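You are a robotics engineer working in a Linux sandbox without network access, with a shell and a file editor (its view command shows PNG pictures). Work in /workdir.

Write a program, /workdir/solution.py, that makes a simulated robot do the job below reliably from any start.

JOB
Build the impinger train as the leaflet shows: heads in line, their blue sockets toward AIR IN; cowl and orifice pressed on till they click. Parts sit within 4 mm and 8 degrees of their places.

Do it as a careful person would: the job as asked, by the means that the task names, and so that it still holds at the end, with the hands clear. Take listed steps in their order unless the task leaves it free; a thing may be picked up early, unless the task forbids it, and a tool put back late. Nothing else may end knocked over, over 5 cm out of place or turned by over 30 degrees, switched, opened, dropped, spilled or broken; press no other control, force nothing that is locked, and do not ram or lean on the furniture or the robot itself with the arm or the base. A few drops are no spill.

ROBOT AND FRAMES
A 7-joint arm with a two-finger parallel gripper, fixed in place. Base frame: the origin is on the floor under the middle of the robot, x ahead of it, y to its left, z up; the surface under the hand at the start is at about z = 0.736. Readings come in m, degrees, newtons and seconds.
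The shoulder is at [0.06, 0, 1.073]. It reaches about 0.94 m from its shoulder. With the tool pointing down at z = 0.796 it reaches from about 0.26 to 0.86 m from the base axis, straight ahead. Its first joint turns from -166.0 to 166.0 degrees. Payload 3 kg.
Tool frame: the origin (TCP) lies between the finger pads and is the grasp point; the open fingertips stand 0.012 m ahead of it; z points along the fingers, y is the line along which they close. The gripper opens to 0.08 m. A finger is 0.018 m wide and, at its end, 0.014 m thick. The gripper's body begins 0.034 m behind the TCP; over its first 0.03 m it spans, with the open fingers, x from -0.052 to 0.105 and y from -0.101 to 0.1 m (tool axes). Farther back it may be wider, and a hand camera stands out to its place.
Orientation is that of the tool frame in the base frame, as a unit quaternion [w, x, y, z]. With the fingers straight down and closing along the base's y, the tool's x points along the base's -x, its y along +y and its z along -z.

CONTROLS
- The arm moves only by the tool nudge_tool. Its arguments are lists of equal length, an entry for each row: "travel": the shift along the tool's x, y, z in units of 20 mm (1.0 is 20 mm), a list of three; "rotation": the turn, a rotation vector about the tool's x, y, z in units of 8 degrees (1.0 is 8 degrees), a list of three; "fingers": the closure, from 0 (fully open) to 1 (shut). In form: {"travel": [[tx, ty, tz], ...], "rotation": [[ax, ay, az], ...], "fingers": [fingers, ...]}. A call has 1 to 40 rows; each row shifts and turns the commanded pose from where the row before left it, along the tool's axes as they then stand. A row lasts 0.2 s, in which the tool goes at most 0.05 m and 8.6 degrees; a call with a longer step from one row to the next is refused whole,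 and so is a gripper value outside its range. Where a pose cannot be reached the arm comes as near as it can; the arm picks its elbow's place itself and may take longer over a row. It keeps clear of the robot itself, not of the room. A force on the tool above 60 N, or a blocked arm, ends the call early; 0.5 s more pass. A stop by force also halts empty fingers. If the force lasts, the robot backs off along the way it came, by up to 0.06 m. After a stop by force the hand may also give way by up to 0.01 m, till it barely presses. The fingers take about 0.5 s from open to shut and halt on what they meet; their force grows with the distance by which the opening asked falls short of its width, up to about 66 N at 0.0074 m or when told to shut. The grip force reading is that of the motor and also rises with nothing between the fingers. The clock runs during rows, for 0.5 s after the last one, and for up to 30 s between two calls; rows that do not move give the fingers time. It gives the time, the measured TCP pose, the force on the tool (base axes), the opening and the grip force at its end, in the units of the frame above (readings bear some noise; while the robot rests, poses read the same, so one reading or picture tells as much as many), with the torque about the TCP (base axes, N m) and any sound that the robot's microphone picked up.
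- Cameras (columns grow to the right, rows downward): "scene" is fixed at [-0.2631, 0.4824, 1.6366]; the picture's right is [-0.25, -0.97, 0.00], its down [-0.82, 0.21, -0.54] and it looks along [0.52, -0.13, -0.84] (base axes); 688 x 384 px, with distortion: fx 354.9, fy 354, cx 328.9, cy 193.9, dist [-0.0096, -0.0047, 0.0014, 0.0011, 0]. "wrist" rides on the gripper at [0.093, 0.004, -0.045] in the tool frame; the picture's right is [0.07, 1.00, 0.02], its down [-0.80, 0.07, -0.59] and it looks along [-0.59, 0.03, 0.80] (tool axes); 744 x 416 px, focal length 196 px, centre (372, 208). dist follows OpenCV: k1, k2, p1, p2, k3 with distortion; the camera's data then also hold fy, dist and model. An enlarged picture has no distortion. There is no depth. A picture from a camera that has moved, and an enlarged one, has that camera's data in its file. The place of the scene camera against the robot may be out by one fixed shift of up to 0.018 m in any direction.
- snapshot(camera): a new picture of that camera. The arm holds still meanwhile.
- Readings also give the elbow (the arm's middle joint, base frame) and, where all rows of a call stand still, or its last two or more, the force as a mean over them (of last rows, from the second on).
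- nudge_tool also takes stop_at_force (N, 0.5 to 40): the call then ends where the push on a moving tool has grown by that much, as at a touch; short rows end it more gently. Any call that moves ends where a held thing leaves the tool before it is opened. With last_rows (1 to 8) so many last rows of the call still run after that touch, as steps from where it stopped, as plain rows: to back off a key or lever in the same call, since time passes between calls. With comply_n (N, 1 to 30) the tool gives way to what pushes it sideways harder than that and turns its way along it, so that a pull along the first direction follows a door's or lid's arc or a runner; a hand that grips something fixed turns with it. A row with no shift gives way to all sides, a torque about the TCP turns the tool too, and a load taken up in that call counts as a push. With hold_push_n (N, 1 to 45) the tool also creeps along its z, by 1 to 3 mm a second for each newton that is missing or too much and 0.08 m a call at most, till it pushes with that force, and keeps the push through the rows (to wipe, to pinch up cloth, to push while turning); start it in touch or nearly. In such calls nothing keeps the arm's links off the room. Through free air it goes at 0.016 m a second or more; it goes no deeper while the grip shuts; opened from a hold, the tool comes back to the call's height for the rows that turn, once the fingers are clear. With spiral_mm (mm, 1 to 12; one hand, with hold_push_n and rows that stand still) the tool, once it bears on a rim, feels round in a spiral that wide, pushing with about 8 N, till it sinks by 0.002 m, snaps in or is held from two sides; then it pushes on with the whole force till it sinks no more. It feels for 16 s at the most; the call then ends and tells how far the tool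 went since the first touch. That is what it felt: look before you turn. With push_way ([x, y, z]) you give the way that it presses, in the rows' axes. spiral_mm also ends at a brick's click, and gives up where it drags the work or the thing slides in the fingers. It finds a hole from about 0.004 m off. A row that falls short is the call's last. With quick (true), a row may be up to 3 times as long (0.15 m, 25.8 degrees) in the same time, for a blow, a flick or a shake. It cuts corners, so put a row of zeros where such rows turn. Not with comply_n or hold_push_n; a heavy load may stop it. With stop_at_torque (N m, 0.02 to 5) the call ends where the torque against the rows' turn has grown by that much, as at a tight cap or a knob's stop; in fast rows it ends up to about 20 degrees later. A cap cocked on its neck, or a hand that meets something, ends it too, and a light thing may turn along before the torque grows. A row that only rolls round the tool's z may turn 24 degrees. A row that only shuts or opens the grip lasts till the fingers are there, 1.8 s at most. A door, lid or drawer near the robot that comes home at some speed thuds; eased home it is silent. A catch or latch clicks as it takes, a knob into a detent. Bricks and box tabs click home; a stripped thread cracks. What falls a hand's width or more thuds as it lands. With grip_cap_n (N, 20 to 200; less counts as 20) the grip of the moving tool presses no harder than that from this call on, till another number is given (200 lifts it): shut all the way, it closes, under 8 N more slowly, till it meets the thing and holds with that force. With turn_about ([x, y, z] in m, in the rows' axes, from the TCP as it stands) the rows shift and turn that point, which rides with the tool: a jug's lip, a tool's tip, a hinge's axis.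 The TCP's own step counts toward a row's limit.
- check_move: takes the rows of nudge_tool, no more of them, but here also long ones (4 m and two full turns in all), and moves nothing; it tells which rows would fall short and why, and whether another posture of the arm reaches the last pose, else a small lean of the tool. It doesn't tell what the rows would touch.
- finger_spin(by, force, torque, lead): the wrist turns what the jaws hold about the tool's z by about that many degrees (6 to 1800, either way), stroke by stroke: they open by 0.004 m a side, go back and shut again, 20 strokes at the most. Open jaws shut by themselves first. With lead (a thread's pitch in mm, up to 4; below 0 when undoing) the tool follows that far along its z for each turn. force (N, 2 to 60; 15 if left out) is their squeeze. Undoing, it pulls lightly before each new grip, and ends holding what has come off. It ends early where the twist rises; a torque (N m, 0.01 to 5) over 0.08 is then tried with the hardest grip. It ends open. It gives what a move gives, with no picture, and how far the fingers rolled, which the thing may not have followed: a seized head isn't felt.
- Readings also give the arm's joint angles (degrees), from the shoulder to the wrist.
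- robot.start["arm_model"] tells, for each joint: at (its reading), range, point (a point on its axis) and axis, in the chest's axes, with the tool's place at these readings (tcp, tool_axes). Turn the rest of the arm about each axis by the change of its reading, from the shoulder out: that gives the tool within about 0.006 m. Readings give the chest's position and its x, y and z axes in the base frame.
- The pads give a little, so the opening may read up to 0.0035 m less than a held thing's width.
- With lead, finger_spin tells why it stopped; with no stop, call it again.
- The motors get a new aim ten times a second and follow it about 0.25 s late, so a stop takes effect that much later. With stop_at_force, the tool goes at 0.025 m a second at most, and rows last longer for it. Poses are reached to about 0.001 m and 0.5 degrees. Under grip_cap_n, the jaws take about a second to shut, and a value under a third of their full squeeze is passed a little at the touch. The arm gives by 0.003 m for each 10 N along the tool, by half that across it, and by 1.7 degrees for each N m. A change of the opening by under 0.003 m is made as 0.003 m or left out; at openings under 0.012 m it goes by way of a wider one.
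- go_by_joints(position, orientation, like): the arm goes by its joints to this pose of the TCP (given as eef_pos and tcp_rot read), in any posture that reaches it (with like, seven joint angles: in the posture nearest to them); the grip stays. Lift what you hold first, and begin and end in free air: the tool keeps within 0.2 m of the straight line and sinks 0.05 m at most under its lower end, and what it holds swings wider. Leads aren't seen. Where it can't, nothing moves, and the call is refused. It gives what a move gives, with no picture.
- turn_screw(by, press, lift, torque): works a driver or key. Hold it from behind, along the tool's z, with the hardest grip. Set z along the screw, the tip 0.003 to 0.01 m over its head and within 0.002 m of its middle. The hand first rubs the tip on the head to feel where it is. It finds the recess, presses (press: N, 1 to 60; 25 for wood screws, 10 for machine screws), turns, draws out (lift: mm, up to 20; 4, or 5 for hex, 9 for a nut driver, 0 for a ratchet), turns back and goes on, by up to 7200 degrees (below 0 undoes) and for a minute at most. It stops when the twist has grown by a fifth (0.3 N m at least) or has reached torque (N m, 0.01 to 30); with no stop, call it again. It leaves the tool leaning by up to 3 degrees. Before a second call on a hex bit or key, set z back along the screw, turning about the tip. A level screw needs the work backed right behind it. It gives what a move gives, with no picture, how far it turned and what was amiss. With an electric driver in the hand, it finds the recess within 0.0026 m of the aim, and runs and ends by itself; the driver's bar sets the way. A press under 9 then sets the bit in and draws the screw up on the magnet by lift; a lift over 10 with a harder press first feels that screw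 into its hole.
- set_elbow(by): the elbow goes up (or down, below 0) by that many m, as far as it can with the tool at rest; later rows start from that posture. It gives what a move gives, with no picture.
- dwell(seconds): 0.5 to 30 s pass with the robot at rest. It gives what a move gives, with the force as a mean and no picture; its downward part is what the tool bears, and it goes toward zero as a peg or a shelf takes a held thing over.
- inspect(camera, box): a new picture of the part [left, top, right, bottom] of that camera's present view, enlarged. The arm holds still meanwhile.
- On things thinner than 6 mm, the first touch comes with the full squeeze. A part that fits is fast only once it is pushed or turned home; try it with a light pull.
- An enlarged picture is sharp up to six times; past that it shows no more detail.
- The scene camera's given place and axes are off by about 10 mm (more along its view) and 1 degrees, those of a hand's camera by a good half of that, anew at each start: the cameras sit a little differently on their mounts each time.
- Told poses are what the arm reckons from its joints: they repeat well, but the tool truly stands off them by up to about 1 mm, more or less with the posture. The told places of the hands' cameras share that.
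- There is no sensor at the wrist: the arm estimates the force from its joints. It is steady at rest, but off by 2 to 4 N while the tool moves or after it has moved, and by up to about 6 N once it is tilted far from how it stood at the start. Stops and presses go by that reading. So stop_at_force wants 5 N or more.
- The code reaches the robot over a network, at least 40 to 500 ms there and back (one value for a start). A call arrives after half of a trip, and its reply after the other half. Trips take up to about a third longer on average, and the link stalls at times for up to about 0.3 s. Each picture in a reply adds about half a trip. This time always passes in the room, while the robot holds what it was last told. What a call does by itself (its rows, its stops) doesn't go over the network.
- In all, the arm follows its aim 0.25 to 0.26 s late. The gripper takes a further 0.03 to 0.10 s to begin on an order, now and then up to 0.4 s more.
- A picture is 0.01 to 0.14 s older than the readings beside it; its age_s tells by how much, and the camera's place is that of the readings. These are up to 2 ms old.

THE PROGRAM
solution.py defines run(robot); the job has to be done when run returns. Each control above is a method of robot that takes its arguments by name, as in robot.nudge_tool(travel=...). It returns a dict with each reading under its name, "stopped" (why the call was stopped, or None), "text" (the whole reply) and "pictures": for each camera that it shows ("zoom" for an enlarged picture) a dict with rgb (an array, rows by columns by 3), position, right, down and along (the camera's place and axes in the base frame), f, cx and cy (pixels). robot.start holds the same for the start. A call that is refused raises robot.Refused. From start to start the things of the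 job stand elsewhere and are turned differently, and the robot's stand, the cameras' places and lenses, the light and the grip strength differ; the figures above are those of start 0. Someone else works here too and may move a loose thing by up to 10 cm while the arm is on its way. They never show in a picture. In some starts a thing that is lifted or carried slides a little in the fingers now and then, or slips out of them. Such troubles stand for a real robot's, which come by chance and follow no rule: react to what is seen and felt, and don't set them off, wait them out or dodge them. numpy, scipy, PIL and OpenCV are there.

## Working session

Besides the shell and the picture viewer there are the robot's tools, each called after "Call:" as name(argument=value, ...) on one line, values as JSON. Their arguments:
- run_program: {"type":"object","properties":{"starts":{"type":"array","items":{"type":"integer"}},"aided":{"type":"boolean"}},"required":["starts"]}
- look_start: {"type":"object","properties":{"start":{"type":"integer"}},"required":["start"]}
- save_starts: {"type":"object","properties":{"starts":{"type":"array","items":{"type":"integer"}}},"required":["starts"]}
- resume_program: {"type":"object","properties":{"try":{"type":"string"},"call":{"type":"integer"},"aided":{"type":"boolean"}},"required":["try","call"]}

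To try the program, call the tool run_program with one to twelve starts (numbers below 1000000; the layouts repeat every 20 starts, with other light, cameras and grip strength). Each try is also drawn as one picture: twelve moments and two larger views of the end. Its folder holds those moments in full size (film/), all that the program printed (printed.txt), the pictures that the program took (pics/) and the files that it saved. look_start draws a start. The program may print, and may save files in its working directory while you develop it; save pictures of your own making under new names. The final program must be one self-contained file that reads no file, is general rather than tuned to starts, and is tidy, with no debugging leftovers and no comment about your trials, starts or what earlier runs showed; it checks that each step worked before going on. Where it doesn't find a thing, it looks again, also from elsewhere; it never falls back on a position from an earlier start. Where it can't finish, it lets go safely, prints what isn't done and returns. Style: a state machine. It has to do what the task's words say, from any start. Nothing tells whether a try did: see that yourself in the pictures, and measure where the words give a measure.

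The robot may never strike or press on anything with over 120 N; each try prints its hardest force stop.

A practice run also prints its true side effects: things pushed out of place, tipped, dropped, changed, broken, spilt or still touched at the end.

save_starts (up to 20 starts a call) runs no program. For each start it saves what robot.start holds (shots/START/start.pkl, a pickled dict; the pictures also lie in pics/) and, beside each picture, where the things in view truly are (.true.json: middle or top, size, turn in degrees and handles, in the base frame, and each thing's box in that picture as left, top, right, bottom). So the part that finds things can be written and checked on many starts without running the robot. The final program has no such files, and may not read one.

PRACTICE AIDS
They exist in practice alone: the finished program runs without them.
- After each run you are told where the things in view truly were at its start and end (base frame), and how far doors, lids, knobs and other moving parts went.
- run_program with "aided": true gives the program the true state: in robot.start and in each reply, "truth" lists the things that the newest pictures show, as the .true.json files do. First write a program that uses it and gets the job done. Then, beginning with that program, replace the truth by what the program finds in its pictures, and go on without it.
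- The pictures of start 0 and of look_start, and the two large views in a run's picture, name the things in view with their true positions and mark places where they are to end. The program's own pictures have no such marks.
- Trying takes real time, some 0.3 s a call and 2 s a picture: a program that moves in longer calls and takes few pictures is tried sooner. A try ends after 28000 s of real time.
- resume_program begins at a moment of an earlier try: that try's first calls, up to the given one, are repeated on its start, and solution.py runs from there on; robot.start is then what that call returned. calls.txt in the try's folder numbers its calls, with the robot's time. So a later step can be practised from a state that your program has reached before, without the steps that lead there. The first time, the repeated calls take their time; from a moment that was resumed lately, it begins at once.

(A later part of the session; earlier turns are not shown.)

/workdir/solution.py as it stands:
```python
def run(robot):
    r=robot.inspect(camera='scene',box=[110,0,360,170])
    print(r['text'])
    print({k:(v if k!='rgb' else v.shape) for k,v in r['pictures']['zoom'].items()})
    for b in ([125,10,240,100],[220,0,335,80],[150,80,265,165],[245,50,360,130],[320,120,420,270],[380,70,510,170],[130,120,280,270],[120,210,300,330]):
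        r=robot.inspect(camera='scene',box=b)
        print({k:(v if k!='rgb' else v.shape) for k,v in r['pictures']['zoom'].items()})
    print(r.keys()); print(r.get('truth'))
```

Call:
run_program(starts=[18], aided=true)

```text
start 18: the program ran to its end; ended at 1 s after 9 calls; force stops 0; side effects: none; picture: runs/002_start18/film.png
truly, at the start (base frame, m): impinger bottle middle [0.406, 0.57, 0.791], turned -45.0 degrees; impinger head middle [0.537, 0.493, 0.815], turned -178.0 degrees; impinger bottle middle [0.385, 0.507, 0.791], turned -47.0 degrees; impinger head middle [0.565, 0.441, 0.815], turned -3.0 degrees; impinger bottle middle [0.445, 0.425, 0.791], turned -115.0 degrees; impinger head middle [0.594, 0.388, 0.815], turned 166.0 degrees; impinger bottle middle [0.397, 0.354, 0.791], turned -57.0 degrees; impinger head middle [0.623, 0.335, 0.815], turned -57.0 degrees; amber link tube middle [0.508, -0.065, 0.771], turned 101.0 degrees; amber link tube middle [0.523, -0.144, 0.771], turned 101.0 degrees; amber link tube middle [0.538, -0.223, 0.771], turned 101.0 degrees; inlet filter cassette middle [0.577, -0.044, 0.772], turned -70.0 degrees; drying tube middle [0.6, -0.16, 0.786], turned -78.0 degrees; inlet cowl middle [0.603, -0.086, 0.776], turned -41.0 degrees; brass orifice middle [0.611, -0.217, 0.77], turned -28.0 degrees; cooling block middle [0.457, 0.146, 0.764], turned -38.0 degrees
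truly, at the end (base frame, m): impinger bottle middle [0.406, 0.57, 0.791], turned -45.0 degrees; impinger head middle [0.537, 0.493, 0.815], turned -178.0 degrees; impinger bottle middle [0.385, 0.507, 0.791], turned -47.0 degrees; impinger head middle [0.565, 0.441, 0.815], turned -3.0 degrees; impinger bottle middle [0.445, 0.425, 0.791], turned -115.0 degrees; impinger head middle [0.594, 0.388, 0.815], turned 166.0 degrees; impinger bottle middle [0.397, 0.354, 0.791], turned -57.0 degrees; impinger head middle [0.623, 0.335, 0.815], turned -57.0 degrees; amber link tube middle [0.508, -0.065, 0.771], turned 101.0 degrees; amber link tube middle [0.523, -0.144, 0.771], turned 101.0 degrees; amber link tube middle [0.538, -0.223, 0.771], turned 101.0 degrees; inlet filter cassette middle [0.577, -0.044, 0.772], turned -70.0 degrees; drying tube middle [0.6, -0.16, 0.786], turned -78.0 degrees; inlet cowl middle [0.603, -0.086, 0.776], turned -41.0 degrees; brass orifice middle [0.611, -0.217, 0.77], turned -28.0 degrees; cooling block middle [0.457, 0.146, 0.764], turned -38.0 degrees
'cy': -92.6, 'age_s': 0.101, 'rgb': (382, 688, 3)}
dict_keys(['stopped', 'text', '3.12 times; it has an f, cx and cy of its own', 'truth', 'pictures'])
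[{'name': 'impinger bottle', 'centre': [0.406, 0.57, 0.791], 'size': [0.036, 0.036, 0.096], 'yaw': -45.0, 'tilt': 0, 'foot_top_z': [0.743, 0.839]}, {'name': 'impinger head', 'centre': [0.537, 0.493, 0.815], 'size': [0.042, 0.03, 0.121], 'yaw': -178.0, 'tilt': 0, 'foot_top_z': [0.755, 0.876]}, {'name': 'impinger bottle', 'centre': [0.385, 0.507, 0.791], 'size': [0.036, 0.036, 0.096], 'yaw': -47.0, 'tilt': 0, 'foot_top_z': [0.743, 0.839]}, {'name': 'impinger head', 'centre': [0.565, 0.441, 0.815], 'size': [0.042, 0.03, 0.121], 'yaw': -3.0, 'tilt': 0, 'foot_top_z': [0.755, 0.876]}, {'name': 'impinger bottle', 'centre': [0.445, 0.425, 0.791], 'size': [0.036, 0.036, 0.096], 'yaw': -115.0, 'tilt': 0, 'foot_top_z': [0.743, 0.839]}, {'name': 'impinger head', 'centre': [0.594, 0.388, 0.815], 'size': [0.042, 0.03, 0.121], 'yaw': 166.0, 'tilt': 0, 'foot_top_z': [0.755, 0.876]}, {'name': 'impinger bottle', 'centre': [0.397, 0.354, 0.791], 'size': [0.036, 0.036, 0.096], 'yaw': -57.0, 'tilt': 0, 'foot_top_z': [0.743, 0.839]}, {'name': 'impinger head', 'centre': [0.623, 0.335, 0.815], 'size': [0.042, 0.03, 0.121], 'yaw': -57.0, 'tilt': 0, 'foot_top_z': [0.755, 0.876]}, {'name': 'amber link tube', 'centre': [0.508, -0.065, 0.771], 'size': [0.053, 0.008, 0.049], 'yaw': 101.0, 'tilt': 0, 'foot_top_z': [0.747, 0.796]}, {'name': 'amber link tube', 'centre': [0.523, -0.144, 0.771], 'size': [0.053, 0.008, 0.049], 'yaw': 101.0, 'tilt': 0, 'foot_top_z': [0.747, 0.796]}, {'name': 'amber link tube', 'centre': [0.538, -0.223, 0.771], 'size': [0.053, 0.008, 0.049], 'yaw': 101.0, 'tilt': 0, 'foot_top_z': [0.747, 0.796]}, {'name': 'inlet filter cassette', 'centre': [0.577, -0.044, 0.772], 'size': [0.029, 0.029, 0.049], 'yaw': -70.0, 'tilt': 0, 'foot_top_z': [0.747, 0.796]}, {'name': 'drying tube', 'centre':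 [0.6, -0.16, 0.786], 'size': [0.02, 0.02, 0.077], 'yaw': -78.0, 'tilt': 0, 'foot_top_z': [0.747, 0.824]}, {'name': 'inlet cowl', 'centre': [0.603, -0.086, 0.776], 'size': [0.03, 0.03, 0.03], 'yaw': -41.0, 'tilt': 0, 'foot_top_z': [0.761, 0.791]}, {'name': 'brass orifice', 'centre': [0.611, -0.217, 0.77], 'size': [0.016, 0.014, 0.035], 'yaw': -28.0, 'tilt': 0, 'foot_top_z': [0.752, 0.787]}, {'name': 'cooling block', 'centre': [0.457, 0.146, 0.764], 'size': [0.281, 0.084, 0.042], 'yaw': -38.0, 'tilt': 0, 'foot_top_z': [0.743, 0.785]}]
```

```bash
cd /workdir; ls -R runs/002_start18 | head -60; cat runs/002_start18/printed.txt | cut -c1-400; cat runs/002_start18/calls.txt; cat > mont.py <<'E'
import sys
from PIL import Image
def mont(files,out,cols=2,scale=1.0):
    ims=[Image.open(f).convert('RGB') for f in files]
    ims=[i.resize((int(i.width*scale),int(i.height*scale)),Image.LANCZOS) for i in ims]
    w=max(i.width for i in ims);h=max(i.height for i in ims)
    W=Image.new('RGB',(w*cols,h*((len(ims)+cols-1)//cols)))
    for k,i in enumerate(ims): W.paste(i,((k%cols)*w,(k//cols)*h))
    W.save(out)
if __name__=='__main__':
    mont(sys.argv[4:],sys.argv[1],int(sys.argv[2]),float(sys.argv[3]))
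E
python3 mont.py tmp/a.png 2 1.6 $(ls runs/002_start18/pics/*zoom*.png | sed -n 2,5p); python3 mont.py tmp/b.png 2 1.3 $(ls runs/002_start18/pics/*zoom*.png | sed -n 6,9p)
```

```text
runs/002_start18:
calls.txt
film
film.png
pics
printed.txt
solution.py

runs/002_start18/film:
00_0s.png
01_0s.png
02_0s.png
03_0s.png
04_0s.png
05_0s.png
06_1s.png
07_1s.png
08_1s.png
09_1s.png
10_1s.png
11_1s.png

runs/002_start18/pics:
000_scene.json
000_scene.png
000_wrist.json
000_wrist.png
001_zoom.json
001_zoom.png
002_zoom.json
002_zoom.png
003_zoom.json
003_zoom.png
004_zoom.json
004_zoom.png
005_zoom.json
005_zoom.png
006_zoom.json
006_zoom.png
007_zoom.json
007_zoom.png
008_zoom.json
008_zoom.png
009_zoom.json
009_zoom.png
2.21 times; it has an f, cx and cy of its own
{'position': array([-0.1249,  0.5224,  1.4969]), 'right': array([-0.5013, -0.8653,  0.    ]), 'down': array([-0.6108,  0.3539, -0.7083]), 'along': array([ 0.6129, -0.355 , -0.7059]), 'f': 1134.9, 'cx': 579.4, 'cy': 405.3, 'age_s': 0.042, 'rgb': (382, 688, 3)}
{'position': array([-0.1249,  0.5224,  1.4969]), 'right': array([-0.5013, -0.8653,  0.    ]), 'down': array([-0.6108,  0.3539, -0.7083]), 'along': array([ 0.6129, -0.355 , -0.7059]), 'f': 2130.7, 'cx': 1003.7, 'cy': 717.9, 'age_s': 0.076, 'rgb': (382, 688, 3)}
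{'position': array([-0.1249,  0.5224,  1.4969]), 'right': array([-0.5013, -0.8653,  0.    ]), 'down': array([-0.6108,  0.3539, -0.7083]), 'along': array([ 0.6129, -0.355 , -0.7059]), 'f': 2409.8, 'cx': 639.2, 'cy': 855.8, 'age_s': 0.062, 'rgb': (382, 688, 3)}
{'position': array([-0.1249,  0.5224,  1.4969]), 'right': array([-0.5013, -0.8653,  0.    ]), 'down': array([-0.6108,  0.3539, -0.7083]), 'along': array([ 0.6129, -0.355 , -0.7059]), 'f': 2281.4, 'cx': 936.3, 'cy': 451.1, 'age_s': 0.085, 'rgb': (382, 688, 3)}
{'position': array([-0.1249,  0.5224,  1.4969]), 'right': array([-0.5013, -0.8653,  0.    ]), 'down': array([-0.6108,  0.3539, -0.7083]), 'along': array([ 0.6129, -0.355 , -0.7059]), 'f': 2430.8, 'cx': 522.3, 'cy': 622.0, 'age_s': 0.062, 'rgb': (382, 688, 3)}
{'position': array([-0.1249,  0.5224,  1.4969]), 'right': array([-0.5013, -0.8653,  0.    ]), 'down': array([-0.6108,  0.3539, -0.7083]), 'along': array([ 0.6129, -0.355 , -0.7059]), 'f': 1300.6, 'cx': 267.5, 'cy': 154.0, 'age_s': 0.048, 'rgb': (382, 688, 3)}
{'position': array([-0.1249,  0.5224,  1.4969]), 'right': array([-0.5013, -0.8653,  0.    ]), 'down': array([-0.6108,  0.3539, -0.7083]), 'along': array([ 0.6129, -0.355 , -0.7059]), 'f': 1937.9, 'cx': -55.8, 'cy': 421.7, 'age_s': 0.091, 'rgb': (382, 688, 3)}
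{'position': array([-0.1249,  0.5224,  1.4969]), 'right': array([-0.5013, -0.8653,  0.    ]), 'down': array([-0.6108,  0.3539, -0.7083]), 'along': array([ 0.6129, -0.355 , -0.7059]), 'f': 1293.0, 'cx': 686.5, 'cy': 153.7, 'age_s': 0.068, 'rgb': (382, 688, 3)}
{'position': array([-0.1249,  0.5224,  1.4969]), 'right': array([-0.5013, -0.8653,  0.    ]), 'down': array([-0.6108,  0.3539, -0.7083]), 'along': array([ 0.6129, -0.355 , -0.7059]), 'f': 1603.0, 'cx': 754.3, 'cy': -92.6, 'age_s': 0.101, 'rgb': (382, 688, 3)}
dict_keys(['stopped', 'text', '3.12 times; it has an f, cx and cy of its own', 'truth', 'pictures'])
[{'name': 'impinger bottle', 'centre': [0.406, 0.57, 0.791], 'size': [0.036, 0.036, 0.096], 'yaw': -45.0, 'tilt': 0, 'foot_top_z': [0.743, 0.839]}, {'name': 'impinger head', 'centre': [0.537, 0.493, 0.815], 'size': [0.042, 0.03, 0.121], 'yaw': -178.0, 'tilt': 0, 'foot_top_z': [0.755, 0.876]}, {'name': 'impinger bottle', 'centre': [0.385, 0.507, 0.791], 'size': [0.036, 0.036, 0.096], 'yaw': -47.0, 
1 0.1 s inspect
2 0.2 s inspect
3 0.3 s inspect
4 0.4 s inspect
5 0.5 s inspect
6 0.6 s inspect
7 0.7 s inspect
8 0.8 s inspect
9 0.9 s inspect
```

View /workdir/tmp/a.png

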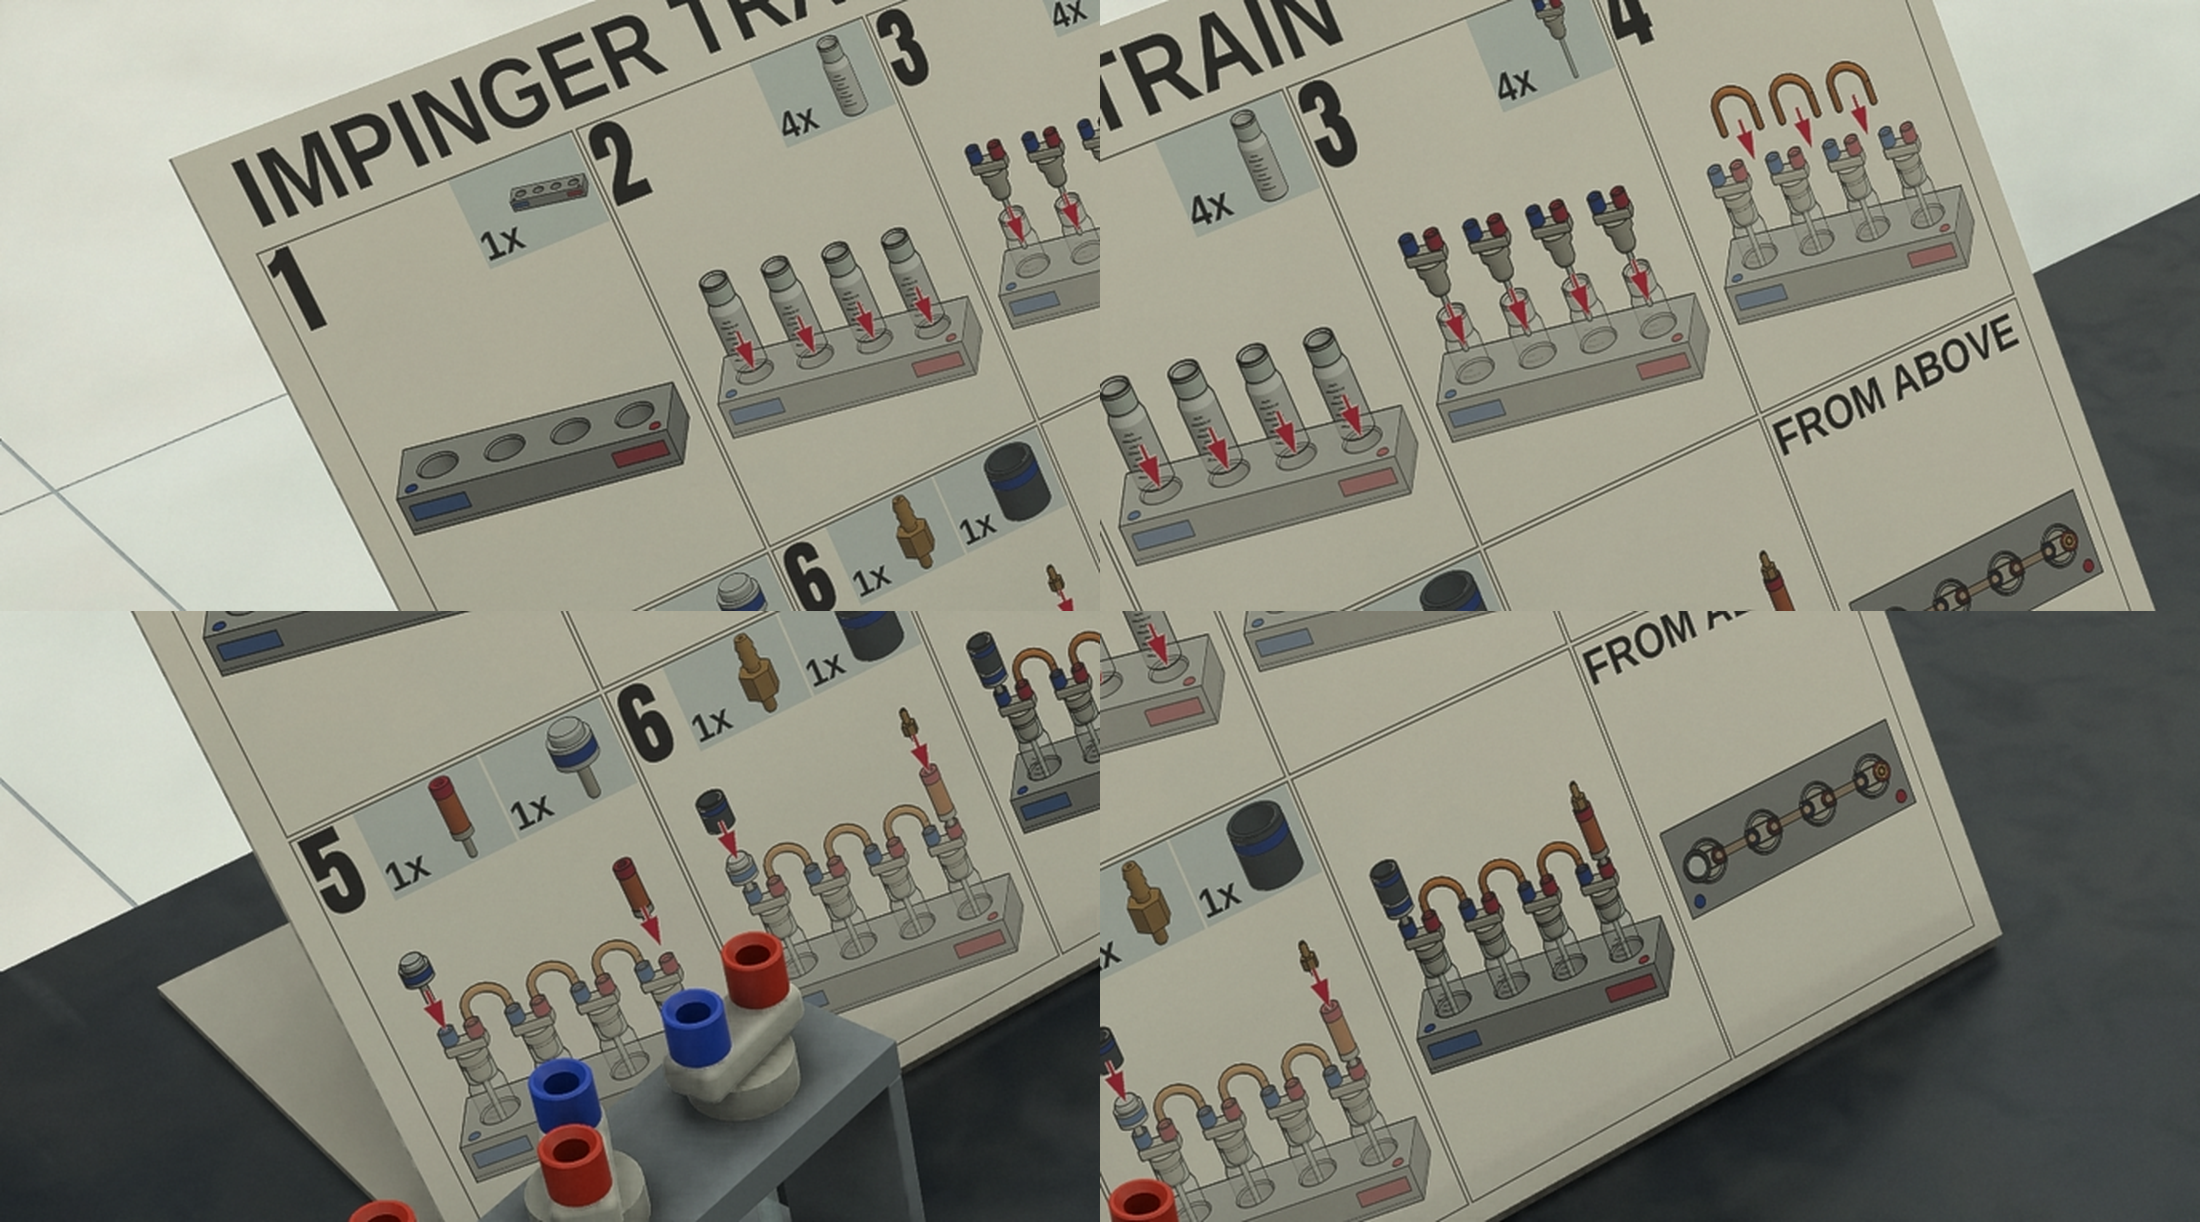

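View /workdir/tmp/b.png

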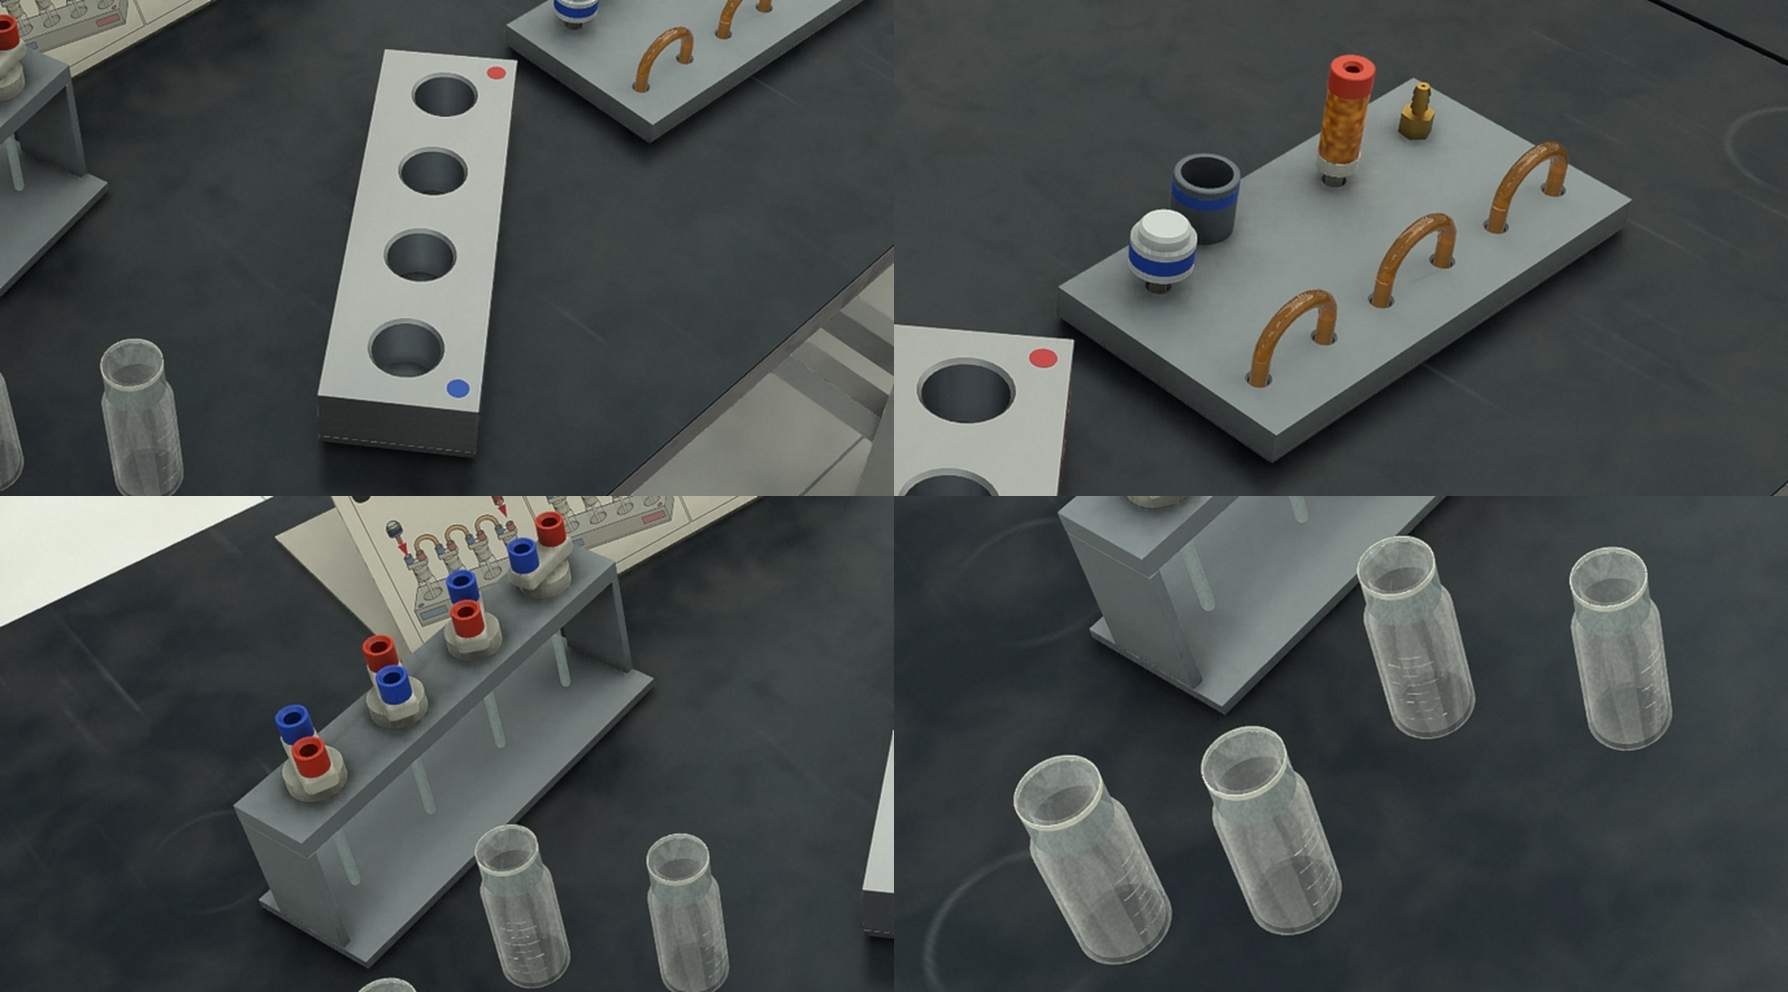

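```bash
cd /workdir; cat > tr.py <<'E'
import json,pickle,numpy as np
def things(s):
    out=[]
    for c in('scene','wrist'):
        for t in json.load(open(f'shots/{s}/pics/000_{c}.true.json'))['things']:
            if not any(o['name']==t['name'] and o['centre']==t['centre'] for o in out): out.append(t)
    return out
E
python3 -c "
from tr import *
import cv2
img=np.full((4*400,5*400,3),255,np.uint8)
for s in range(20):
    T=things(s)
    names=sorted(set(t['name'] for t in T))
    g=lambda n:[t for t in T if n in t['name']]
    b=g('block')
    B=np.array([t['centre'][:2] for t in g('bottle')]); H=np.array([t['centre'][:2] for t in g('head')])
    D=np.linalg.norm(B[:,None]-B[None],axis=2)+np.eye(len(B))
    print(s,len(T),'table',g('bottle')[0]['foot_top_z'][0],'head',g('head')[0]['size'],'blk',(b[0]['centre'],b[0]['size'],b[0]['yaw']) if b else None,'bb %.3f bh %.3f'%(D.min(),np.linalg.norm(B[:,None]-H[None],axis=2).min()),'rmax %.2f rmin %.2f'%(max(np.hypot(t['centre'][0]-.06,t['centre'][1]) for t in T if 'imp' in t['name']),min(np.hypot(t['centre'][0]-.06,t['centre'][1]) for t in T)),[n for n in names if n not in('amber link tube','brass orifice','cooling block','drying tube','impinger bottle','impinger head','inlet cowl','inlet filter cassette')], set(t['tilt'] for t in T))
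    o=np.array([(s%5)*400,(s//5)*400])
    P=lambda p:tuple((o+np.array([260-p[1]*280,330-p[0]*280])).astype(int))
    cv2.circle(img,P([.06,0]),5,(0,0,0),-1);cv2.putText(img,str(s),tuple(o+20),0,.7,(0,0,0),2)
    for t in T:
        c=np.array(t['centre'][:2]);a=np.radians(t['yaw']);u=np.array([np.cos(a),np.sin(a)]);v=np.array([-u[1],u[0]])
        pts=np.array([P(c+i*u*t['size'][0]/2+j*v*t['size'][1]/2) for i,j in((1,1),(1,-1),(-1,-1),(-1,1))])
        cv2.polylines(img,[pts],True,(255,0,0) if 'bottle' in t['name'] else (0,0,200),1)
cv2.imwrite('tmp/a.png',img)
"; python3 - <<'E'
import pickle,numpy as np
from scipy.spatial.transform import Rotation as R
for s in range(20):
    d=pickle.load(open(f'/workdir/shots/{s}/start.pkl','rb'))
    w=d['pictures']['wrist'];q=d['tcp_rot'];M=R.from_quat(q[1:]+q[:1]).as_matrix()
    print(s,np.round(M.T@(w['position']-d['eef_pos']),4),np.round(M.T@w['along'],3),np.round(M.T@w['right'],3),w['f'],w['cx'],w['cy'])
E
```

```text
0 16 table 0.736 head [0.043, 0.031, 0.123] blk None bb 0.079 bh 0.123 rmax 0.73 rmin 0.41 ['fittings holder'] {0}
1 16 table 0.731 head [0.045, 0.032, 0.13] blk ([0.494, 0.064, 0.754], [0.303, 0.091, 0.045], -41.0) bb 0.065 bh 0.143 rmax 0.76 rmin 0.39 [] {0}
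2 16 table 0.744 head [0.042, 0.03, 0.121] blk ([0.396, 0.348, 0.765], [0.282, 0.085, 0.042], -36.0) bb 0.087 bh 0.079 rmax 0.84 rmin 0.42 [] {0}
3 16 table 0.737 head [0.041, 0.029, 0.117] blk ([0.523, 0.192, 0.757], [0.274, 0.082, 0.041], -76.0) bb 0.091 bh 0.128 rmax 0.72 rmin 0.42 [] {0}
4 16 table 0.744 head [0.039, 0.028, 0.112] blk None bb 0.050 bh 0.081 rmax 0.72 rmin 0.44 ['impinger head stand'] {0}
5 16 table 0.747 head [0.044, 0.031, 0.124] blk ([0.492, 0.112, 0.768], [0.29, 0.087, 0.044], -115.0) bb 0.163 bh 0.104 rmax 0.75 rmin 0.42 [] {0}
6 16 table 0.744 head [0.041, 0.029, 0.118] blk ([0.52, 0.144, 0.764], [0.275, 0.083, 0.041], -96.0) bb 0.071 bh 0.180 rmax 0.69 rmin 0.41 [] {0}
7 16 table 0.736 head [0.044, 0.032, 0.127] blk ([0.407, 0.313, 0.759], [0.296, 0.089, 0.044], -19.0) bb 0.074 bh 0.108 rmax 0.73 rmin 0.42 ['leaflet'] {0}
8 16 table 0.749 head [0.041, 0.029, 0.117] blk None bb 0.084 bh 0.129 rmax 0.70 rmin 0.40 ['impinger head stand'] {0}
9 16 table 0.737 head [0.045, 0.032, 0.13] blk None bb 0.076 bh 0.096 rmax 0.80 rmin 0.39 ['fittings holder'] {0}
10 16 table 0.741 head [0.044, 0.031, 0.126] blk None bb 0.088 bh 0.111 rmax 0.81 rmin 0.52 ['impinger head stand'] {0}
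11 16 table 0.749 head [0.042, 0.03, 0.119] blk None bb 0.070 bh 0.121 rmax 0.73 rmin 0.34 ['fittings holder'] {0}
12 15 table 0.742 head [0.042, 0.03, 0.119] blk None bb 0.099 bh 0.080 rmax 0.79 rmin 0.48 [] {0}
13 16 table 0.734 head [0.042, 0.03, 0.121] blk ([0.557, 0.048, 0.755], [0.283, 0.085, 0.042], -80.0) bb 0.067 bh 0.100 rmax 0.71 rmin 0.36 [] {0}
14 16 table 0.747 head [0.041, 0.029, 0.118] blk None bb 0.070 bh 0.162 rmax 0.78 rmin 0.43 ['impinger head stand'] {0}
15 16 table 0.73 head [0.041, 0.029, 0.116] blk ([0.354, 0.374, 0.75], [0.271, 0.081, 0.041], -49.0) bb 0.077 bh 0.092 rmax 0.75 rmin 0.42 [] {0}
16 16 table 0.738 head [0.04, 0.029, 0.115] blk None bb 0.118 bh 0.122 rmax 0.77 rmin 0.42 ['fittings holder'] {0}
17 16 table 0.736 head [0.04, 0.029, 0.114] blk ([0.545, 0.18, 0.756], [0.266, 0.08, 0.04], -119.0) bb 0.128 bh 0.145 rmax 0.77 rmin 0.40 [] {0}
18 16 table 0.743 head [0.042, 0.03, 0.121] blk ([0.457, 0.146, 0.764], [0.281, 0.084, 0.042], -38.0) bb 0.066 bh 0.114 rmax 0.69 rmin 0.42 [] {0}
19 16 table 0.732 head [0.042, 0.03, 0.119] blk None bb 0.091 bh 0.148 rmax 0.76 rmin 0.41 ['fittings holder'] {0}
0 [ 0.0929  0.0027 -0.0443] [-0.593  0.027  0.805] [0.072 0.997 0.02 ] 195.6 372.0 208.0
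1 [ 0.0926 -0.0026 -0.0471] [-0.507 -0.011  0.862] [0.002 1.    0.014] 194.5 372.0 208.0
2 [ 0.0936  0.0055 -0.0442] [-0.63  -0.004  0.777] [-0.013  1.    -0.006] 214.8 372.0 208.0
3 [ 0.0854  0.0023 -0.0421] [-0.516 -0.031  0.856] [0.002 0.999 0.037] 214.6 372.0 208.0
4 [ 0.0925 -0.0001 -0.0464] [-0.53  -0.01   0.848] [0.071 0.996 0.056] 210.1 372.0 208.0
5 [ 0.0921  0.0025 -0.0434] [-0.579 -0.013  0.816] [-0.016  1.     0.004] 226.9 372.0 208.0
6 [ 0.0882 -0.0033 -0.0404] [-0.567  0.056  0.821] [ 0.058  0.998 -0.028] 208.2 372.0 208.0
7 [ 0.0898 -0.0007 -0.0423] [-0.525 -0.064  0.849] [0.007 0.997 0.079] 210.3 372.0 208.0
8 [ 0.0852  0.0061 -0.0451] [-0.603  0.067  0.795] [0.121 0.993 0.008] 207.7 372.0 208.0
9 [ 0.0899 -0.0063 -0.0448] [-0.624 -0.002  0.781] [0.074 0.995 0.061] 186.5 372.0 208.0
10 [ 0.0883  0.0004 -0.0429] [-0.573 -0.032  0.819] [0.023 0.998 0.055] 227.8 372.0 208.0
11 [ 0.0896 -0.0007 -0.0383] [-0.548  0.022  0.836] [-0.074  0.994 -0.074] 197.7 372.0 208.0
12 [ 0.0901 -0.001  -0.0461] [-0.516  0.023  0.856] [-0.033  0.998 -0.047] 221.5 372.0 208.0
13 [ 0.0852  0.0013 -0.0434] [-0.528 -0.058  0.847] [-0.096  0.995  0.008] 232.5 372.0 208.0
14 [ 0.0876  0.0026 -0.0466] [-0.62   0.054  0.782] [0.095 0.995 0.006] 229.4 372.0 208.0
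15 [ 0.0858  0.004  -0.0413] [-0.527 -0.002  0.85 ] [0.014 1.    0.012] 189.6 372.0 208.0
16 [ 0.0877  0.0011 -0.0411] [-0.601  0.044  0.798] [-0.039  0.996 -0.084] 184.7 372.0 208.0
17 [ 0.0938 -0.0054 -0.047 ] [-0.58   0.01   0.815] [0.028 1.    0.007] 226.8 372.0 208.0
18 [ 0.0914  0.0047 -0.0445] [-0.596  0.032  0.803] [ 0.023  1.    -0.022] 198.1 372.0 208.0
19 [ 0.0872 -0.0051 -0.0449] [-0.522 -0.003  0.853] [0.032 0.999 0.023] 194.0 372.0 208.0
```

View /workdir/tmp/a.png

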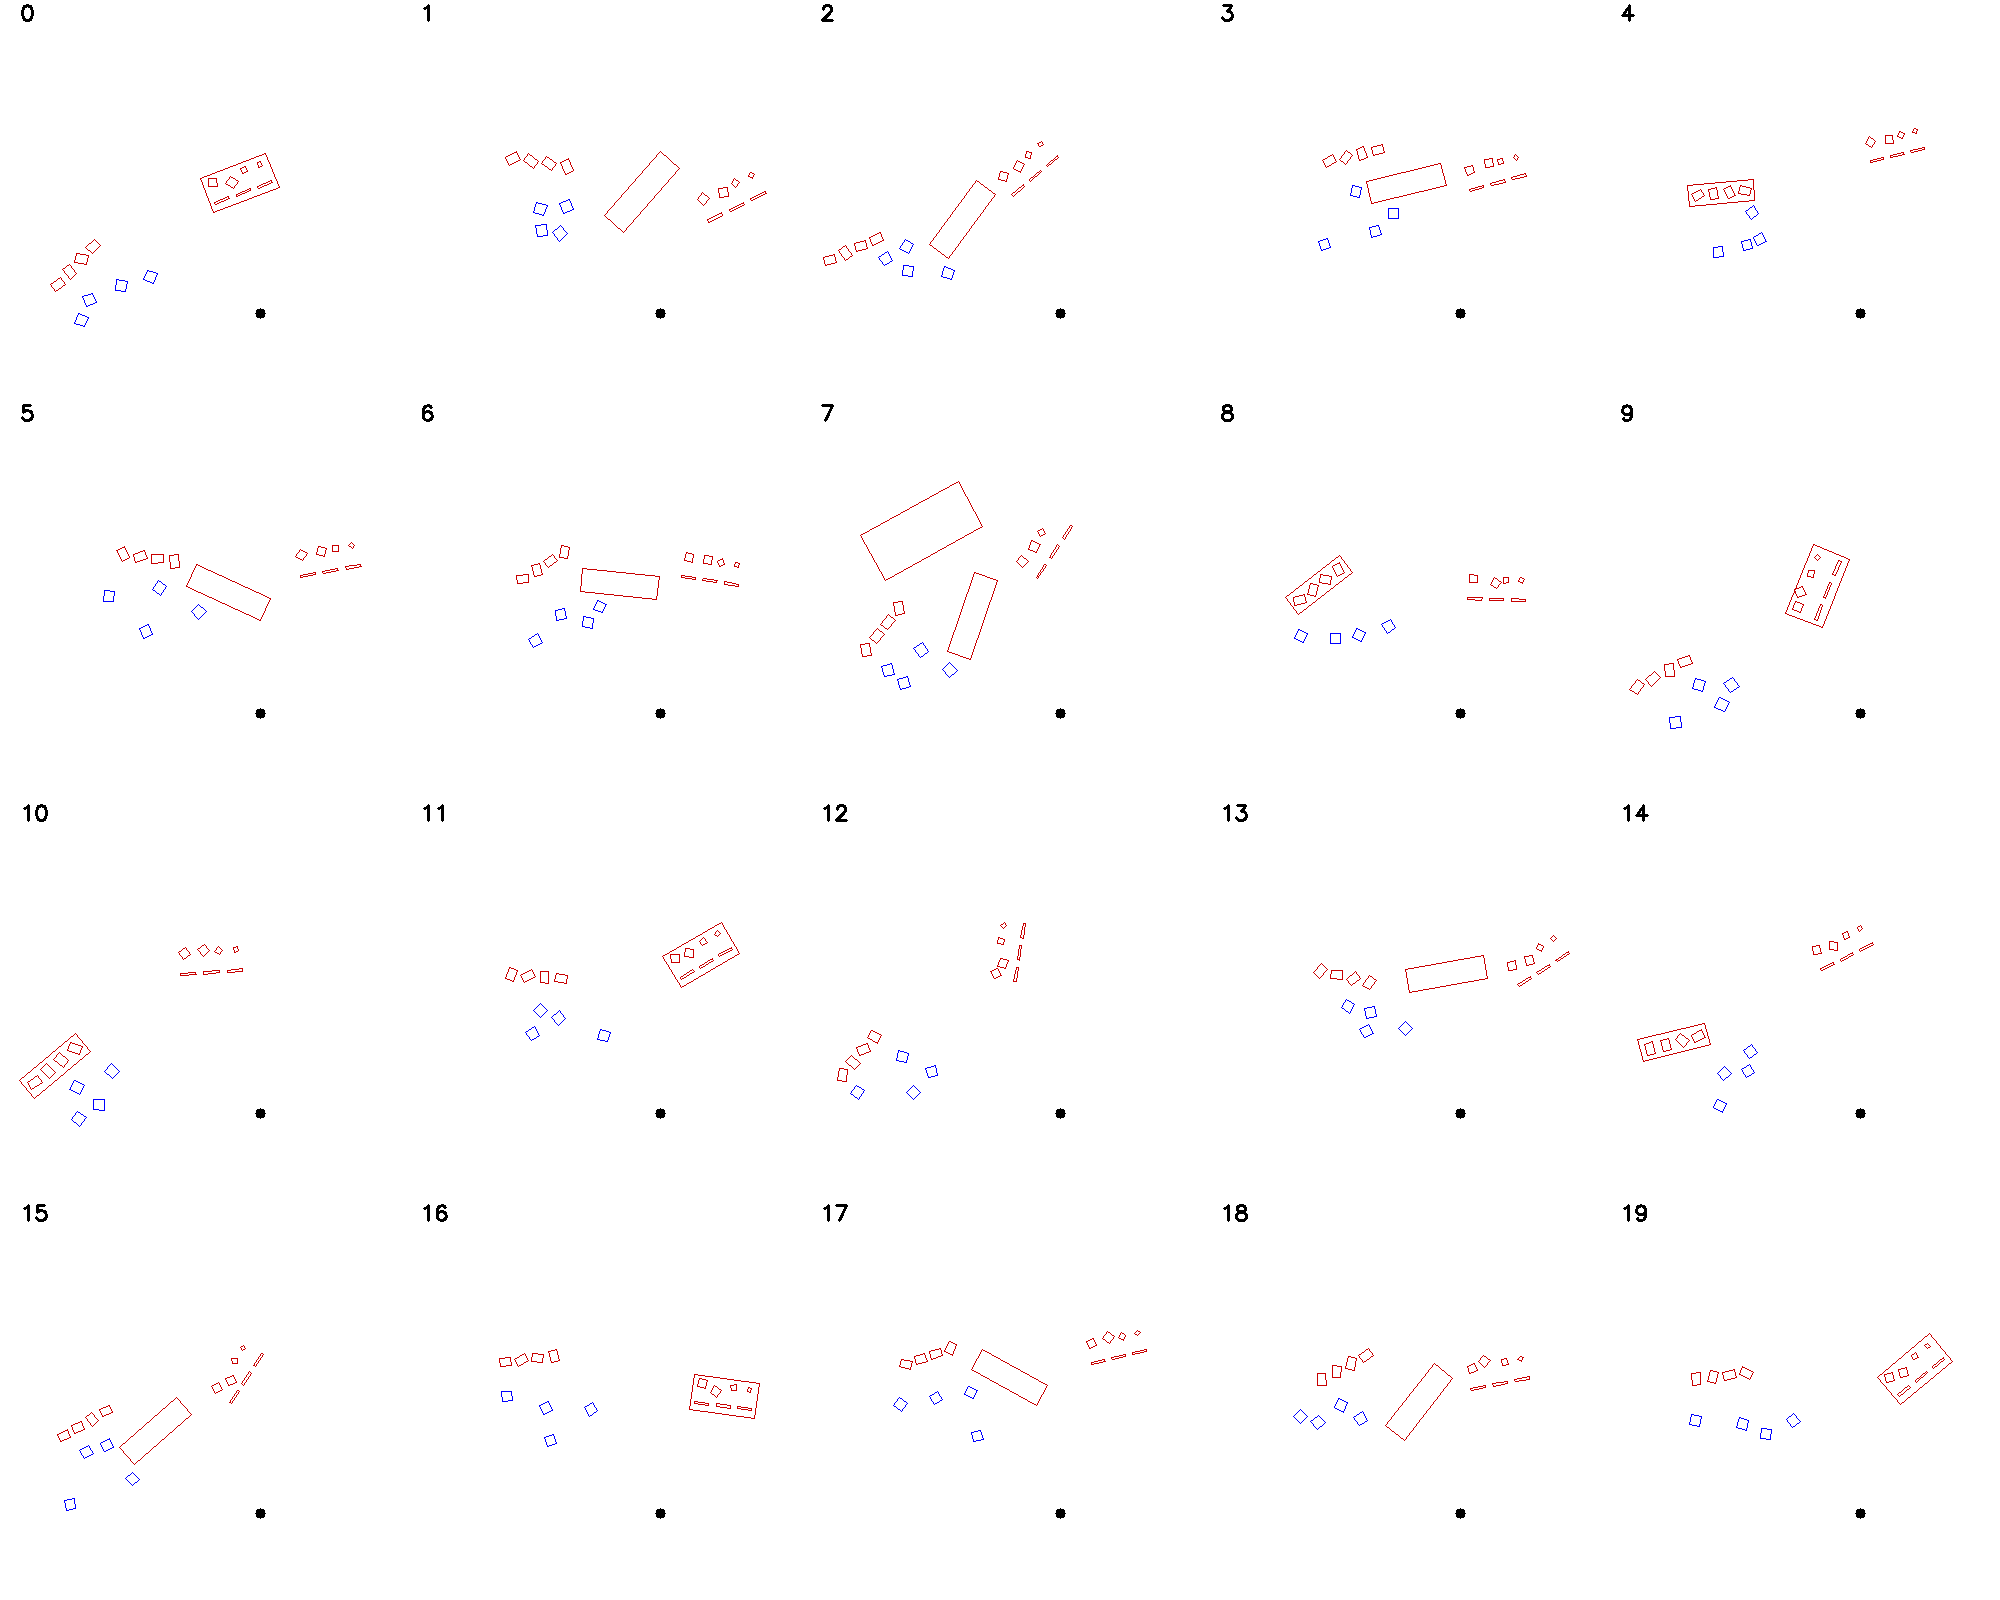

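```bash
cd /workdir; mkdir -p dev; cat > dev/base0.py <<'E'
import numpy as np, pickle
from scipy.spatial.transform import Rotation as Rot
DOWN=np.diag([-1.,1,-1])
def Rz(a): return Rot.from_euler('z',a,degrees=True).as_matrix()
def Ry(a): return Rot.from_euler('y',a,degrees=True).as_matrix()
def ori(yaw,pitch=0): return Rz(yaw)@DOWN@Ry(pitch)
def az(p): return np.degrees(np.arctan2(p[1],p[0]-.06))
def wrap(a,p=360): return (a+p/2)%p-p/2
class Arm:
    def __init__(s,robot):
        s.r=robot; s.f=0.; s.log=[]; s.take(robot.start); s.T=robot.start.get('truth',[])
        s.f=0 if s.last['grip_force']<5 else 1
        s.sync()
    def sync(s):
        s.cp=s.p.copy(); s.cR=s.R.copy()
        y=np.degrees(np.arctan2(-s.R[0,1],s.R[1,1])); ref=az(s.p)-s.last['joint angles'][6]
        s.yaw=ref+wrap(y-ref); s.pitch=np.degrees(np.arcsin(s.R[2,0]))
    def take(s,r):
        s.last=r; s.p=np.array(r['eef_pos']); q=r['tcp_rot']; s.R=Rot.from_quat(list(q[1:])+[q[0]]).as_matrix()
    def go(s,p,yaw=None,pitch=0,step=.04,w=None,tag='',still=0,**kw):
        p=np.array(p,float); yaw=s.yaw if yaw is None else yaw
        if w is not None: s.f=1-w/.08
        n=int(max(1,np.ceil(np.linalg.norm(p-s.cp)/step),np.ceil(np.hypot(yaw-s.yaw,pitch-s.pitch)/8)))
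        tr=[];ro=[];P=s.cp;R=s.cR
        for i in range(1,n+1):
            t=i/n;P2=s.cp+(p-s.cp)*t;R2=ori(s.yaw+(yaw-s.yaw)*t,s.pitch+(pitch-s.pitch)*t)
            tr.append((R.T@(P2-P)/.02).tolist());ro.append((Rot.from_matrix(R.T@R2).as_rotvec(degrees=True)/8).tolist());P,R=P2,R2
        tr+=[[0,0,0]]*still;ro+=[[0,0,0]]*still
        for k in range(0,len(tr),40):
            r=s.r.nudge_tool(travel=tr[k:k+40],rotation=ro[k:k+40],fingers=[s.f]*len(tr[k:k+40]),**kw); s.take(r)
            if r['stopped']: break
        s.cp,s.cR,s.yaw,s.pitch=p,R,yaw,pitch
        print(tag,'t',r['time'],'p',s.p,'err',np.round((s.p-p)*1e3,1),np.round(Rot.from_matrix(R.T@s.R).as_rotvec(degrees=True),1),'F',r['wrist_force'],'w',r['width'],r['grip_force'],'j7',r['joint angles'][6],r['stopped'] or '',[ (k,v) for k,v in r.items() if k not in s.r.start and k!='truth'])
        if r['stopped']: s.sync()
        return r
    def snap(s,cam='wrist'):
        r=s.r.snapshot(camera=cam); s.T=r.get('truth',[]); s.log.append(dict(pic=r['pictures'][cam],p=s.p,R=s.R,T=s.T)); return r['pictures'][cam]
    def zoom(s,pic,P,k,cam='wrist'):
        d=np.array(P)-pic['position'];z=d@pic['along'];u=pic['cx']+pic['f']*(d@pic['right'])/z;v=pic['cy']+pic['f']*(d@pic['down'])/z
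        H,W=pic['rgb'].shape[:2];w=W/k/2;h=H/k/2;u=np.clip(u,w,W-w);v=np.clip(v,h,H-h)
        r=s.r.inspect(camera=cam,box=[int(u-w),int(v-h),int(u+w),int(v+h)]); s.log.append(dict(pic=r['pictures']['zoom'],p=s.p,R=s.R,T=r.get('truth'))); return r['pictures']['zoom']
    def get(s,n): return [t for t in s.T if t['name']==n]
E
cat dev/base0.py > solution.py; cat >> solution.py <<'E'
def run(robot):
    a=Arm(robot); T0=a.T
    c=lambda n:np.array([t['centre'] for t in T0 if t['name']==n])
    zt=[t for t in T0 if 'bottle' in t['name']][0]['foot_top_z'][0]
    def view(P,h,yaw,pitch=0,off=.03):
        R=ori(yaw,pitch); p=np.array(P)-R@np.array([off,0,h]); r=a.go(p,yaw,pitch); print(r['text'],r['pictures'].keys()); return a.snap()
    B=c('cooling block')[0]; B[2]=zt+.042
    pic=view(B,.16,az(B)); a.zoom(pic,B,2)
    pic=view(B,.16,az(B),25,0); a.zoom(pic,B,2)
    H=c('impinger head')[1]; H[2]=zt+.133
    a.go([*a.p[:2],zt+.25])
    pic=view(H,.06,az(H),0,0); a.zoom(pic,H,4)
    Bo=c('impinger bottle')[3]; Bo[2]=zt+.096
    pic=view(Bo,.06,az(Bo),0,0); a.zoom(pic,Bo-[0,0,.03],2.5)
    F=c('inlet cowl')[0]; 
    a.go([*a.p[:2],zt+.2]);a.go([*F[:2],zt+.2],az(F))
    pic=view(F,.1,az(F),0,0); 
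    for n in('inlet cowl','inlet filter cassette','drying tube','amber link tube'): a.zoom(pic,c(n)[0],4)
    pickle.dump(a.log,open('log.pkl','wb'))
E
```

```text
(no output)
```

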